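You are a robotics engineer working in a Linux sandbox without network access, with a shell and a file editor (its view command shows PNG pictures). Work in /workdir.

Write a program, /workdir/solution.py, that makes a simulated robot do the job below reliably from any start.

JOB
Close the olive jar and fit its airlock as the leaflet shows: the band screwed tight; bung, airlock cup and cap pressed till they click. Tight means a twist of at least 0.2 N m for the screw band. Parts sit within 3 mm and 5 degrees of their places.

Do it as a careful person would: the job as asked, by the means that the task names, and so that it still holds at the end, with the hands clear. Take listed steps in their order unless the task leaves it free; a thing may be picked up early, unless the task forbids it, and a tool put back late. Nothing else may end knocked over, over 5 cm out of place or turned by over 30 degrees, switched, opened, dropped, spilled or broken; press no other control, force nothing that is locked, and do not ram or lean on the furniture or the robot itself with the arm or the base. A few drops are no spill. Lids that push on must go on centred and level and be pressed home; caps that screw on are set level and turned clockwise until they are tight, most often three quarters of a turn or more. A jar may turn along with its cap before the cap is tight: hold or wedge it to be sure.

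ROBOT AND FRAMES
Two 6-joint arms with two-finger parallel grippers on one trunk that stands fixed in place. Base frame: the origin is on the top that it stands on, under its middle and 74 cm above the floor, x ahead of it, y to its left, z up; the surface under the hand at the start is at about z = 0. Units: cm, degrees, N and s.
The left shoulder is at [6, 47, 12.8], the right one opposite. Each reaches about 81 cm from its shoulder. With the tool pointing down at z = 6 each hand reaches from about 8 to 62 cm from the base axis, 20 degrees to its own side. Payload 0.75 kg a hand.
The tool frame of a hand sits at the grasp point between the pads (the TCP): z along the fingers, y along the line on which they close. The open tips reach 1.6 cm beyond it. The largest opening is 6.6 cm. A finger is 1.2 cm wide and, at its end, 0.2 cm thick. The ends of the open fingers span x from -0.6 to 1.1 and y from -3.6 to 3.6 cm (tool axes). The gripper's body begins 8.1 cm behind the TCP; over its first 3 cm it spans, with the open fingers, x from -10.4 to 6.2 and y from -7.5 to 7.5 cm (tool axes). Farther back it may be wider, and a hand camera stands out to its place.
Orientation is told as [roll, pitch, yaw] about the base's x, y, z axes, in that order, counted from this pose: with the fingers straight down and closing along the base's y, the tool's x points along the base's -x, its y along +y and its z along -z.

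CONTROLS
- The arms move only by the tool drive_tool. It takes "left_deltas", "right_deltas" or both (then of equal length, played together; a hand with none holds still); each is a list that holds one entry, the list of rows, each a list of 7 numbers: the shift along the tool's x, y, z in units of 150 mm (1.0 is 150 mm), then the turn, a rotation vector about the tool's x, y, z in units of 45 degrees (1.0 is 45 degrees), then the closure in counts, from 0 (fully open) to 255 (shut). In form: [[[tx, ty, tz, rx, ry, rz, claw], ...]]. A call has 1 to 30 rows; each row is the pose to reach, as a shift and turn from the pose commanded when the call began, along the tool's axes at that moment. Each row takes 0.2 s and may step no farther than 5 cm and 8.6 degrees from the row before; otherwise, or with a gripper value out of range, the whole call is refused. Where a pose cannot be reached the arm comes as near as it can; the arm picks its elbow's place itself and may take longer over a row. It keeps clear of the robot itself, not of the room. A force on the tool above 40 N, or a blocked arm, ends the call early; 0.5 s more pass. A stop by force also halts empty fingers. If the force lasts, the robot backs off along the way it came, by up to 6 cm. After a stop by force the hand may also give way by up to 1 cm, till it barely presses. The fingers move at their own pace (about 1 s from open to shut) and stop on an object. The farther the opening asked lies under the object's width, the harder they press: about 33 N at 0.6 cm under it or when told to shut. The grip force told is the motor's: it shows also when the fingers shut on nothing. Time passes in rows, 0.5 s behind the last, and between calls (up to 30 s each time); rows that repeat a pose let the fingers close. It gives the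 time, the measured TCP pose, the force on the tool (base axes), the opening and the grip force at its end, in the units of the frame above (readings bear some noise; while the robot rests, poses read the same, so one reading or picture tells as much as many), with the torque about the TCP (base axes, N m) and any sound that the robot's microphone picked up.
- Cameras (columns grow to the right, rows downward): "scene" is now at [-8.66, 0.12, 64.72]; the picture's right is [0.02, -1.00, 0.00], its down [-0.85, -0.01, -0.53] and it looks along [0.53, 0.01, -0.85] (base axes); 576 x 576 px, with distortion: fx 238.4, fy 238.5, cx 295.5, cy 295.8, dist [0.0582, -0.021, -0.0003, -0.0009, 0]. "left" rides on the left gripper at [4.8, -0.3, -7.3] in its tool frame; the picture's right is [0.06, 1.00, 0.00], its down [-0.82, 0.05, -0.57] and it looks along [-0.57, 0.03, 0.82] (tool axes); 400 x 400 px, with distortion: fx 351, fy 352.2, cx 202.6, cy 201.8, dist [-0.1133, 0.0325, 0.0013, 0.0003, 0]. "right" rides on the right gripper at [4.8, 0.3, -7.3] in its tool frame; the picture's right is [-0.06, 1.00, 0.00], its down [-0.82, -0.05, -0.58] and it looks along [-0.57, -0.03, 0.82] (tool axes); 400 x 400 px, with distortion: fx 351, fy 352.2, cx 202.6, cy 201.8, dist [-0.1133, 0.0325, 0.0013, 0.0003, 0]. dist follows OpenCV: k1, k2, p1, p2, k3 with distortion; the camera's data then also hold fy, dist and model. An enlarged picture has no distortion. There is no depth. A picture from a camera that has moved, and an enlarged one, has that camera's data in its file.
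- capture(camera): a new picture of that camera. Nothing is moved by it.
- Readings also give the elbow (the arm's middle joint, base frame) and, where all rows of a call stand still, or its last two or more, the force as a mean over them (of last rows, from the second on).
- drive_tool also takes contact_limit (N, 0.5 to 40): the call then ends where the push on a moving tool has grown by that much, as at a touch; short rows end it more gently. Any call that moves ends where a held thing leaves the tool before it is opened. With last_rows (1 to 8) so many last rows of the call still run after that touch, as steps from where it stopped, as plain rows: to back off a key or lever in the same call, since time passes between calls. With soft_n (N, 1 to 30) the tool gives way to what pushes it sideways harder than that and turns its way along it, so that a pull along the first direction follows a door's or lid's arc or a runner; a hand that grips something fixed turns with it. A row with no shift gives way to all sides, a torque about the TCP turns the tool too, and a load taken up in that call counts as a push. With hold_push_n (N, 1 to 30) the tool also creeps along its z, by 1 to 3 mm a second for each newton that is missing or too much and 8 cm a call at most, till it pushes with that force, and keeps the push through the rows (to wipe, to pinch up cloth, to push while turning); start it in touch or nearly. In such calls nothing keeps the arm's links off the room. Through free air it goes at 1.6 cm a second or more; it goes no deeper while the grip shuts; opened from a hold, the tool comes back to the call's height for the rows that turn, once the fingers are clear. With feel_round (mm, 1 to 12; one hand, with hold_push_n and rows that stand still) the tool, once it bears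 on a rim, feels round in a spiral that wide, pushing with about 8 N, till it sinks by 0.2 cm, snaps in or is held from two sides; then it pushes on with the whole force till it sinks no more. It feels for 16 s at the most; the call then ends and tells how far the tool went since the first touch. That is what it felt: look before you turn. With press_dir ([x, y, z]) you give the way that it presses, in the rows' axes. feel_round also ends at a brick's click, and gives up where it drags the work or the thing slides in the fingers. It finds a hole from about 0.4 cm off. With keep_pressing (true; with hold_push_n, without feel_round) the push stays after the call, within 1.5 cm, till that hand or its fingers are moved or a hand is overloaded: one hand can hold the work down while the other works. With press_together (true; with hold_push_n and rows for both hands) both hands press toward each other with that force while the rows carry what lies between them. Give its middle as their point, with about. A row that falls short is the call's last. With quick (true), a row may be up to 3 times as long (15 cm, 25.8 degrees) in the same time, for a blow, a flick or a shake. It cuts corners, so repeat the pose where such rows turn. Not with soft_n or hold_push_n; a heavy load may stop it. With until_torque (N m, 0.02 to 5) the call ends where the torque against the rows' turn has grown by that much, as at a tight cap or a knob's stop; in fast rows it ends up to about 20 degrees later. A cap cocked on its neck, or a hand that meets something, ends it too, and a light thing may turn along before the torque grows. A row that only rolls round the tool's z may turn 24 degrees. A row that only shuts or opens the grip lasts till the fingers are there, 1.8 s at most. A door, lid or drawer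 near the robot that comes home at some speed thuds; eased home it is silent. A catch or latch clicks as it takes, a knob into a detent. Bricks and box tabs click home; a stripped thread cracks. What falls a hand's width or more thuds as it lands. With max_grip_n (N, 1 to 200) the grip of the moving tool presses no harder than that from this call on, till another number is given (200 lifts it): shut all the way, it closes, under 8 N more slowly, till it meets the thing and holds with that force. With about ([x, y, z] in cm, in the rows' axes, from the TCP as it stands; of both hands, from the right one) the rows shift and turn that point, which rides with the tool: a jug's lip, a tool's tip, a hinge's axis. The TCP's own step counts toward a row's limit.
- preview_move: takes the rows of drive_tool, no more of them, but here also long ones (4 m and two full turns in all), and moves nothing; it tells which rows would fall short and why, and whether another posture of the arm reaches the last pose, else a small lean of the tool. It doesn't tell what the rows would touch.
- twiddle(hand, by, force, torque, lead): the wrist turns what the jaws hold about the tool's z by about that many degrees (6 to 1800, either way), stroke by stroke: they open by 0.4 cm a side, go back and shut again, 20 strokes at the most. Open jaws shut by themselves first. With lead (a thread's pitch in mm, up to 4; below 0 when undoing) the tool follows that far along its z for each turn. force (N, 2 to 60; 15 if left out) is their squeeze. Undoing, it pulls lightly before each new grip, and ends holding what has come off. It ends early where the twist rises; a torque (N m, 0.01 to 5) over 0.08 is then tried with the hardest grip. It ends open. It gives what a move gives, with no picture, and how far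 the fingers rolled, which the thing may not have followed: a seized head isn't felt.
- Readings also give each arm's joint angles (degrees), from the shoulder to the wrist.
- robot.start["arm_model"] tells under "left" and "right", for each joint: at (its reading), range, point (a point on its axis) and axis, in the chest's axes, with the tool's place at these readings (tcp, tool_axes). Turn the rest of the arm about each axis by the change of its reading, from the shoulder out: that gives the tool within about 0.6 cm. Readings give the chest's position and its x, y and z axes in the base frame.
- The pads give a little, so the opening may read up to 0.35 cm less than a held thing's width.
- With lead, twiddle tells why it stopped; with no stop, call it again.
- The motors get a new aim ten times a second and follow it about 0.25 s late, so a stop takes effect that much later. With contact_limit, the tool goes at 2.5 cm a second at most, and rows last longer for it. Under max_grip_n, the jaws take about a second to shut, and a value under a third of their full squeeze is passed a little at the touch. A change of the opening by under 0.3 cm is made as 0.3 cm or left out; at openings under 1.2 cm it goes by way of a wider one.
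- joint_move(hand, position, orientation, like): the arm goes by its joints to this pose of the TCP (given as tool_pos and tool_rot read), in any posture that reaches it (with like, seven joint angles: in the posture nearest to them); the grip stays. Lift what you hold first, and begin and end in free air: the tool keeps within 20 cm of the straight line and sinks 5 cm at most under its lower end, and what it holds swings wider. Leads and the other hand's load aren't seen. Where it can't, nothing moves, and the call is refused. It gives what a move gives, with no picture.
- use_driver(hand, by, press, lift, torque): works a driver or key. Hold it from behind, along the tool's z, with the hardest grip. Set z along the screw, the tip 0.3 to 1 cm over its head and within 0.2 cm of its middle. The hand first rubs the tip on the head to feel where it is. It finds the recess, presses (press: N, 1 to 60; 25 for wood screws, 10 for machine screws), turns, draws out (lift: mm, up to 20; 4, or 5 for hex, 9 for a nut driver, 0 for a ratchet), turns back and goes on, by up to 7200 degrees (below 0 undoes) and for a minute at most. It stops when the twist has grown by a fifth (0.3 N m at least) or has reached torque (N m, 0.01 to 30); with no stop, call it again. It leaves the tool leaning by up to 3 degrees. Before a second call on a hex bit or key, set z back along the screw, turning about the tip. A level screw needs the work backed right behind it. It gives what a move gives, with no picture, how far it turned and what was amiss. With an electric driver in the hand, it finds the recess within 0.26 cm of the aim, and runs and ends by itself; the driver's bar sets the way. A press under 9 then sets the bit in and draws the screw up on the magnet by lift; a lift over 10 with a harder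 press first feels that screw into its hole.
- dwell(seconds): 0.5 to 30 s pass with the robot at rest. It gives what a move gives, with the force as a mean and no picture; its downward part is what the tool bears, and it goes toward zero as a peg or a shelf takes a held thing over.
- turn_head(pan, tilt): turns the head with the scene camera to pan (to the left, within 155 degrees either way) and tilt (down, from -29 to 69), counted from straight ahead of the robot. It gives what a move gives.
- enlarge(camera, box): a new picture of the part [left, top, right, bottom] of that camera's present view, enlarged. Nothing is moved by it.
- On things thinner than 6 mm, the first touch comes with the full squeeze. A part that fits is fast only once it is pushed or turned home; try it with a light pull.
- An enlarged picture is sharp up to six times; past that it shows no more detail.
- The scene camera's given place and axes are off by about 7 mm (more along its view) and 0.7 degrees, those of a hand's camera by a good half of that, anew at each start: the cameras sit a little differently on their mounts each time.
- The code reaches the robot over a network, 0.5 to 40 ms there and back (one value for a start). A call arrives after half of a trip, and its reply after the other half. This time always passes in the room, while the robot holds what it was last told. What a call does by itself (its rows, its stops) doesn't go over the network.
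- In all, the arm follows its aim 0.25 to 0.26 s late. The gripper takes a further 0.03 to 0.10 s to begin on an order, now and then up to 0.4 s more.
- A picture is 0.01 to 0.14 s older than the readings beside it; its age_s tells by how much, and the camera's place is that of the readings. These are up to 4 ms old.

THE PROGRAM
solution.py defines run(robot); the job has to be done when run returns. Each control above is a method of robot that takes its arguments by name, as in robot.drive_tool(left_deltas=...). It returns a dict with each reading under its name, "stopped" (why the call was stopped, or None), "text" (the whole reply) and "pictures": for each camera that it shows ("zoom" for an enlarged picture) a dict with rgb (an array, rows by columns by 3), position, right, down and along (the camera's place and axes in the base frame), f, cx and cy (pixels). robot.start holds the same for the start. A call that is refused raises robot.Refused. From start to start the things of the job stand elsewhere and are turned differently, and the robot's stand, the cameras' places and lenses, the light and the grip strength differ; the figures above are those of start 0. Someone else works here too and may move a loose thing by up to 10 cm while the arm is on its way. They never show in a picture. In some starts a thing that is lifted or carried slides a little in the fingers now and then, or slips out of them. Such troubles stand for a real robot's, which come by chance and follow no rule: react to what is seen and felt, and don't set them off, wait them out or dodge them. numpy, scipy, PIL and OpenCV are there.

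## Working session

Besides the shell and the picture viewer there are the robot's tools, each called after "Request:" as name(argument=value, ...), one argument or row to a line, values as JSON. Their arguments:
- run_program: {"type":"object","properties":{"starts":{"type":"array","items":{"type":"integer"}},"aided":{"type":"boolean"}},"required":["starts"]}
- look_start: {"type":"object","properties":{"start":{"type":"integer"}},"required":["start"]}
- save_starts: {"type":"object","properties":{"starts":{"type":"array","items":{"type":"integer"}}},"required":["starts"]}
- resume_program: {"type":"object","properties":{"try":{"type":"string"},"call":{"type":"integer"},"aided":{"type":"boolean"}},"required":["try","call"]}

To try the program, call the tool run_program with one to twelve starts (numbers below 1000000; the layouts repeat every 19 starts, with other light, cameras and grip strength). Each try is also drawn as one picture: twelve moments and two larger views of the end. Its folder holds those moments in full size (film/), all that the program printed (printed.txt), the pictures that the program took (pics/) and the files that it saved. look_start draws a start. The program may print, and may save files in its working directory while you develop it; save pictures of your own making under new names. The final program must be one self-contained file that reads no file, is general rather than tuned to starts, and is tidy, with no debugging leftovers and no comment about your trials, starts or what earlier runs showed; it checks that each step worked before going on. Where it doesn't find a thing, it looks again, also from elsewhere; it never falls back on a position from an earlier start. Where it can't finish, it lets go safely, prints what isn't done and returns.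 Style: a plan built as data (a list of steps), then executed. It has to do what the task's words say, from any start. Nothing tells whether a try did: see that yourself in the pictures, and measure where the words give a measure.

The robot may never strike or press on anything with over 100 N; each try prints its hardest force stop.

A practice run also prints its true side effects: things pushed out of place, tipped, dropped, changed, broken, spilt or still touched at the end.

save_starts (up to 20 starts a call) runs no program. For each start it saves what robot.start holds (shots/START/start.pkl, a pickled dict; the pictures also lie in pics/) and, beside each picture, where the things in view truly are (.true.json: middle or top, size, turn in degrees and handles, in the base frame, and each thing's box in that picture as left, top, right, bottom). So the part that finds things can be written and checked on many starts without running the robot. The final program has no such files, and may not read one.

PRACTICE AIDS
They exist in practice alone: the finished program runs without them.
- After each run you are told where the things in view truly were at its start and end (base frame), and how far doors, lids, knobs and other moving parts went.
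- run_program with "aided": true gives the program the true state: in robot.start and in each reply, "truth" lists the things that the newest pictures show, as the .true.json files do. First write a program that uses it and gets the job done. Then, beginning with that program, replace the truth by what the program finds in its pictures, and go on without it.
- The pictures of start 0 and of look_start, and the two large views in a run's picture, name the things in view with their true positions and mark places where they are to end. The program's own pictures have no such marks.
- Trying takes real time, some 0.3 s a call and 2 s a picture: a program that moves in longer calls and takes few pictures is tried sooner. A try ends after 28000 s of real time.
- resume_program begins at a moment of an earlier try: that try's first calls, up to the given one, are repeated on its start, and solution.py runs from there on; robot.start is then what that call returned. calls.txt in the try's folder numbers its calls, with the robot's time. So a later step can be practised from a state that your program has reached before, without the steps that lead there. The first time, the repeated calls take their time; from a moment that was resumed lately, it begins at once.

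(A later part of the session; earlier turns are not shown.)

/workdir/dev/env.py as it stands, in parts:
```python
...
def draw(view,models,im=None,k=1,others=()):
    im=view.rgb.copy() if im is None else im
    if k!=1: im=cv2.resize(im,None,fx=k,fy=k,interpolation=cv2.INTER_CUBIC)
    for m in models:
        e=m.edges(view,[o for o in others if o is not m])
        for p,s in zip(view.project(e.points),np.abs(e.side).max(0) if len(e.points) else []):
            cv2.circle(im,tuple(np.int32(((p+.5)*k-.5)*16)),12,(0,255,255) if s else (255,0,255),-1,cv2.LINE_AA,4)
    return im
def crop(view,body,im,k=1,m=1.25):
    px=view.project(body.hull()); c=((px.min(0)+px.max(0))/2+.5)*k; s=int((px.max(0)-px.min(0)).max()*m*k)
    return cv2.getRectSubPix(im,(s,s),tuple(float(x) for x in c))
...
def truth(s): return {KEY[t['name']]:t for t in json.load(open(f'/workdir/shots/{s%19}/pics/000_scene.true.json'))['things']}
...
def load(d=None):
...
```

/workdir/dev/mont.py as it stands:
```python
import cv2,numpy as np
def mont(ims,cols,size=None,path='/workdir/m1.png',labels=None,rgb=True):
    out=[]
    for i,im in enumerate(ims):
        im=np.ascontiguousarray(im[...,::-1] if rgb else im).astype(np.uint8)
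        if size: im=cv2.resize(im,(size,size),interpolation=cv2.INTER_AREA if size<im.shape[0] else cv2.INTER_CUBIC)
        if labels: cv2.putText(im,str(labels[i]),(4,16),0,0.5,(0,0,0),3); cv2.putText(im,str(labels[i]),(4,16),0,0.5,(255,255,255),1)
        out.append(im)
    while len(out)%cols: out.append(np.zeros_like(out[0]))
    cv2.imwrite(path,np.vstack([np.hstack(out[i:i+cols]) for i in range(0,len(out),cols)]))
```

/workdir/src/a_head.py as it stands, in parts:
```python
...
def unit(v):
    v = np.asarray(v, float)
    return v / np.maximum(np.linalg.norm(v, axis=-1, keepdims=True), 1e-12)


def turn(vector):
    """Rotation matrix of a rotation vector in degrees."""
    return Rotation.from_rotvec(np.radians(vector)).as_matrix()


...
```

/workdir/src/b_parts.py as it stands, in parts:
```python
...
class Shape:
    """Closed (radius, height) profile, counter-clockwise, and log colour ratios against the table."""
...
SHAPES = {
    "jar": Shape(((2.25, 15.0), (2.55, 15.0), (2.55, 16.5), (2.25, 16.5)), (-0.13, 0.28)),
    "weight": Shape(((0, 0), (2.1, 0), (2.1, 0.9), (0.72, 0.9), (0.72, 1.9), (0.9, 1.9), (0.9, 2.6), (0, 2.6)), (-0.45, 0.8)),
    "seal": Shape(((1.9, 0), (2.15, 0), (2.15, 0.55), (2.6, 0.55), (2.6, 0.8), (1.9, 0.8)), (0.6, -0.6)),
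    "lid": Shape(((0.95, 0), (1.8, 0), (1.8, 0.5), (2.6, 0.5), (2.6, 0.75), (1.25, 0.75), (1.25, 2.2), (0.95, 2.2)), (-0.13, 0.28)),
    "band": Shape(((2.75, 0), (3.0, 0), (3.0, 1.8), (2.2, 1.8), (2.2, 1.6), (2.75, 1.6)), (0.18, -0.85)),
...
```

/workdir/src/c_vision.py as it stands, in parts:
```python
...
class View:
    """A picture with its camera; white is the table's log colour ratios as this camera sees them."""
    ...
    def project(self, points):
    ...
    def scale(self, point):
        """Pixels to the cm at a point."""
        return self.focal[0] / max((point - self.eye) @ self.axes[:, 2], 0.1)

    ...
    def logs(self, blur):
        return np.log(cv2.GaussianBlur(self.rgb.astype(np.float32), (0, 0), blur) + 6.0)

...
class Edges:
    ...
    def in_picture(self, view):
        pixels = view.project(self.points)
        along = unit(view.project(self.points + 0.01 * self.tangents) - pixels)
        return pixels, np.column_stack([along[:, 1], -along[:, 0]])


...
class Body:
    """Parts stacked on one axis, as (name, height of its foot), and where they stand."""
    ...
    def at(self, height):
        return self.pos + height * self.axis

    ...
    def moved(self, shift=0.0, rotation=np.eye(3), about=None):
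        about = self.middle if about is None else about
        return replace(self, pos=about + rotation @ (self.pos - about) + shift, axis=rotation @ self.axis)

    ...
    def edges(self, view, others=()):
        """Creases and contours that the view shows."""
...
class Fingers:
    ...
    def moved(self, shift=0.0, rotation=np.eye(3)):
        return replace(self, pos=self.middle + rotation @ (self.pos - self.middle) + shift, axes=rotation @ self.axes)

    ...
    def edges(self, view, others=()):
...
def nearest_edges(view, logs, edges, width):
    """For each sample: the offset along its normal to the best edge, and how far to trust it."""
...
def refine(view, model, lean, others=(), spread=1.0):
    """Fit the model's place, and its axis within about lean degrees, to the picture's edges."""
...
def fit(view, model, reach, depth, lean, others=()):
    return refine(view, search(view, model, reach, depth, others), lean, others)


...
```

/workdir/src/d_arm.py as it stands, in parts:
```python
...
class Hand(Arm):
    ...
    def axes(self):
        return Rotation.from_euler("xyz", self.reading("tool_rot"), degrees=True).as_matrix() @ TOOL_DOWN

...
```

View /workdir/m1.png

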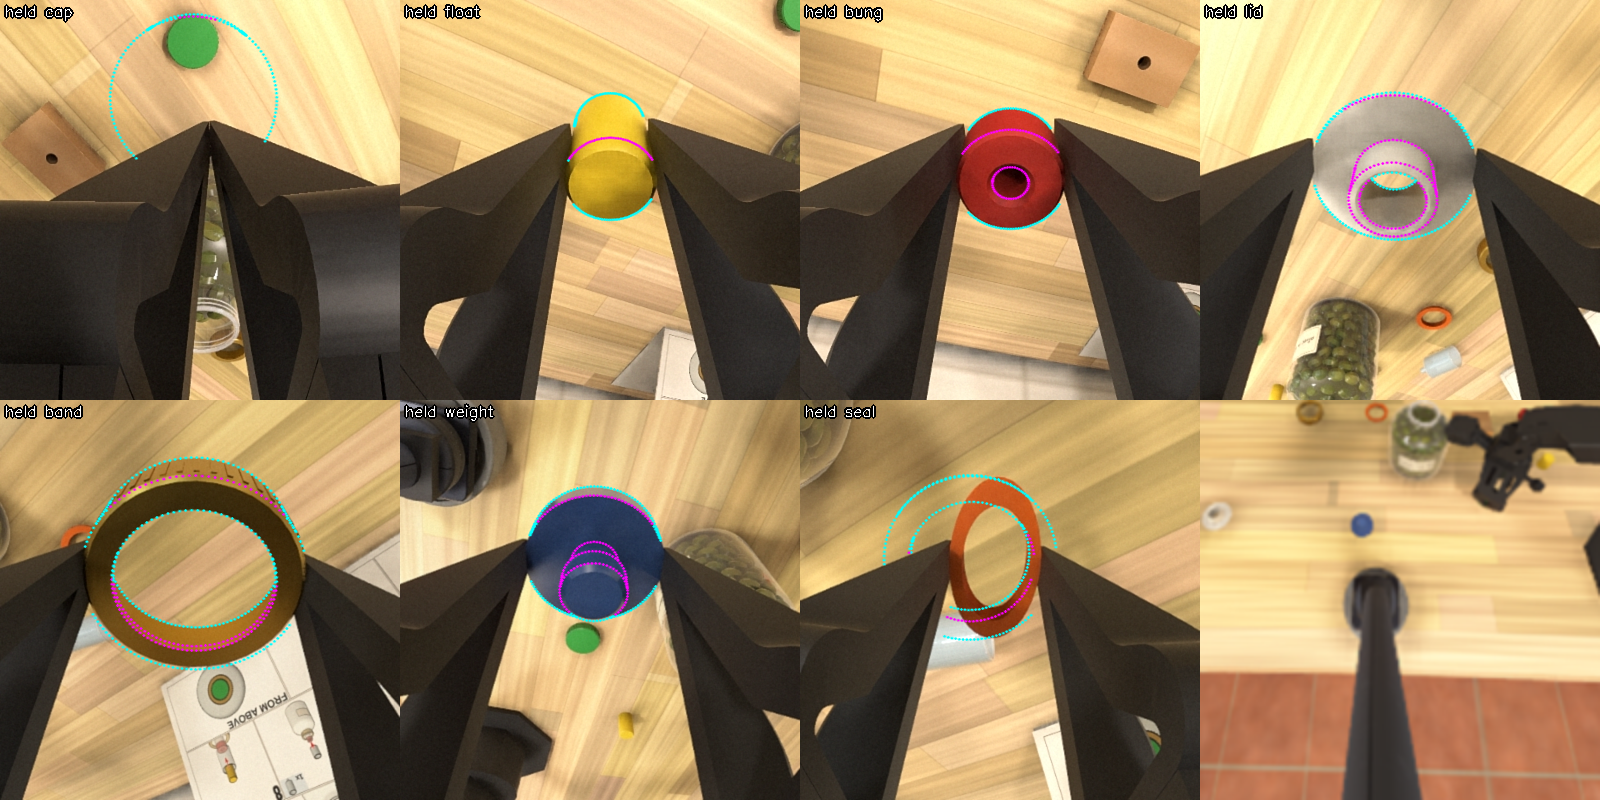

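```bash
cd /workdir/dev; cat > prof.py <<'EOF'
from env import *
import env
def setshape(name,prof): SHAPES[name]=Shape(tuple(map(tuple,prof)),SHAPES[name].tint)
def calibrate(name,make,params,views,iters=5,sig=0.06,verbose=True):
    keys=list(params); x0=np.array([params[k] for k in keys],float); x=x0.copy()
    P=lambda x: np.array(make(**dict(zip(keys,x))),float)
    bodies=[b for v,b in views]
    for it in range(iters):
        setshape(name,P(x)); V=P(x); dV=np.array([(P(x+1e-4*e)-V)/1e-4 for e in np.eye(len(x))])
        H=np.eye(len(x))/sig**2; g=-(x-x0)/sig**2
        for i,(v,_) in enumerate(views):
            b=bodies[i]=refine(v,bodies[i],5); e=b.edges(v)
            fine=np.clip(v.scale(b.middle)/45,.7,1.6); w=fine*(2 if it<2 else 1.2)
            off,tr=nearest_edges(v,v.logs(.8*fine),e,w); px,nr=e.in_picture(v)
            pull=np.column_stack([((v.project(e.points+.01*k)-px)*nr).sum(1)/.01 for k in np.eye(3)])
            Jp=np.column_stack([pull,np.radians(np.cross(e.points-b.middle,pull))])
            foot=dict(b.parts)[name]
            d=e.points-b.at(foot); z=d@b.axis; rad=d-z[:,None]*b.axis; r=np.linalg.norm(rad,axis=1); rad=unit(rad)
            A=V; B=np.roll(V,-1,0); q=np.c_[r,z][:,None]
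            s=np.clip(((q-A)*(B-A)).sum(2)/((B-A)**2).sum(1),0,1); dist=np.linalg.norm(A+s[...,None]*(B-A)-q,axis=2); k=dist.argmin(1); s=s[np.arange(len(k)),k]
            dq=dV[:,k]*(1-s)[:,None]+dV[:,(k+1)%len(V)]*s[:,None]
            Jx=(dq[...,0]*(pull*rad).sum(1)+dq[...,1]*(pull@b.axis)).T*(dist.min(1)<1e-3)[:,None]
            W=tr/(1+(off/(.6*w))**2)/(2*fine)**2
            Hpp=Jp.T*W@Jp+np.diag([1,1,1,.04,.04,.04]); Hxp=Jx.T*W@Jp
            H+=Jx.T*W@Jx-Hxp@np.linalg.solve(Hpp,Hxp.T); g+=Jx.T*W@off-Hxp@np.linalg.solve(Hpp,Jp.T*W@off)
        x=x+np.linalg.solve(H,g)
    setshape(name,P(x)); sd=np.sqrt(np.diag(np.linalg.inv(H)))
    if verbose: print(name,' '.join(f'{k}={a:.3f}({s:.3f})' for k,a,s in zip(keys,x,sd)),'sup',[round(b.support,2) for b in bodies])
    return bodies
MODELS={
'weight':(lambda c,cz,h,rs,z1,z2,rk,ck:((0,0),(2.1-c,0),(2.1,cz),(2.1,h),(rs,h),(rs,z1),(rk,z2),(rk,2.65-ck),(rk-ck,2.65),(0,2.65)),dict(c=.18,cz=.18,h=.95,rs=.72,z1=1.7,z2=1.9,rk=.9,ck=.15)),
'seal':(lambda ri,ro,c,h:((ri,0),(ro-c,0),(ro,c),(ro,h),(2.6,h),(2.6,.8),(ri,.8)),dict(ri=1.9,ro=2.15,c=.1,h=.6)),
'lid':(lambda ri,rs,c,z1,z2,rc,ci:((ri,0),(rs-c,0),(rs,c),(rs,z1),(2.6,z1),(2.6,z2),(rc,z2),(rc,2.2),(ri+ci,2.2),(ri,2.2-ci)),dict(ri=.98,rs=1.82,c=.12,z1=.52,z2=.7,rc=1.3,ci=.08)),
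'band':(lambda ri,ro,c,rt,t:((ri,0),(ro,0),(ro,1.8-c),(ro-c,1.8),(rt,1.8),(rt,1.8-t),(ri,1.8-t)),dict(ri=2.72,ro=2.98,c=.1,rt=2.2,t=.2)),
'bung':(lambda ri,rp,c,cz,h,ct,ci:((ri,0),(rp-c,0),(rp,cz),(rp,h),(1.4,h),(1.4,2.6-ct),(1.4-ct,2.6),(ri+ci,2.6),(ri,2.6-ci)),dict(ri=.48,rp=.96,c=.13,cz=.2,h=1.2,ct=.08,ci=.12)),
'float':(lambda ri,c:((ri,0),(1.1,0),(1.1,3.4-c),(1.1-c,3.4),(0,3.4),(0,3.2),(ri,3.2)),dict(ri=.95,c=.15)),
'cap':(lambda ro,c:((1.85,0),(ro,0),(ro,1.2-c),(ro-c,1.2),(0,1.2),(0,1.0),(1.85,1.0)),dict(ro=2.08,c=.1)),
}
EOF
cat > t9.py <<'EOF'
from prof import *
S=load(); ims=[];lab=[]
old=pickle.load(open('../runs/004_start8/views.pkl','rb')); T=truth(8)
for n,(make,par) in MODELS.items():
    setshape(n,make(**par)); views=[]
    for s in S:
        if n not in s['tag'] or (n in('cap','seal') and 'pick' not in s['tag']) or s['tag'] in('side lid 0',): continue
        v=s['view']; b=s['body']
        if 'side' in s['tag']:
            v.fingers=[]; c=[]
            for k in range(7):
                rot=turn(v.axes@np.r_[np.random.default_rng(k).normal(0,5,3)]) if k else np.eye(3)
                c.append(refine(v,fit(v,b.moved(0,rot),1.2,2,8),8))
            b=max(c,key=lambda b:b.support)
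        views.append((v,b))
    for tag,h,p,st in old:
        if n in tag and 'tilt' in tag:
            v=View(p); views.append((v,fit(v,Body(((n,0),),np.array(T[n]['centre'])*[1,1,0]),2.5,2.,3)))
    B=calibrate(n,make,par,views)
    for (v,_),b in list(zip(views,B))[-3:]:
        ims.append(crop(v,b,draw(v,[b],k=2),2,1.1)); lab.append(n)
mont(ims,6,320,labels=lab)
EOF
python3 t9.py
```

```text
weight c=0.149(0.007) cz=0.152(0.006) h=0.905(0.005) rs=0.703(0.008) z1=1.698(0.019) z2=1.864(0.011) rk=0.902(0.003) ck=0.151(0.004) sup [0.96, 0.96, 0.96, 0.96, 0.95, 0.8, 0.94, 0.92]
seal ri=1.880(0.002) ro=2.150(0.060) c=0.100(0.060) h=0.630(0.024) sup [0.99, 0.98, 0.98, 0.97]
lid ri=0.948(0.003) rs=1.819(0.015) c=0.124(0.016) z1=0.595(0.013) z2=0.778(0.010) rc=1.287(0.003) ci=0.101(0.005) sup [0.99, 0.94, 0.93, 0.95, 0.84, 0.5, 0.95]
band ri=2.717(0.009) ro=2.999(0.012) c=0.123(0.003) rt=2.196(0.009) t=0.187(0.007) sup [0.9, 0.93, 0.94, 0.98, 0.93, 0.84, 0.93, 0.92]
bung ri=0.481(0.003) rp=0.919(0.007) c=0.119(0.010) cz=0.200(0.014) h=1.200(0.006) ct=0.100(0.003) ci=0.135(0.004) sup [0.99, 0.99, 0.99, 0.97, 0.85, 0.4, 0.58, 0.97]
float ri=0.945(0.006) c=0.128(0.003) sup [0.99, 0.95, 0.95, 0.95, 0.99, 0.79, 0.84, 0.95]
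cap ro=2.093(0.028) c=0.069(0.004) sup [0.92, 0.9, 0.91, 0.93, 0.89]
```

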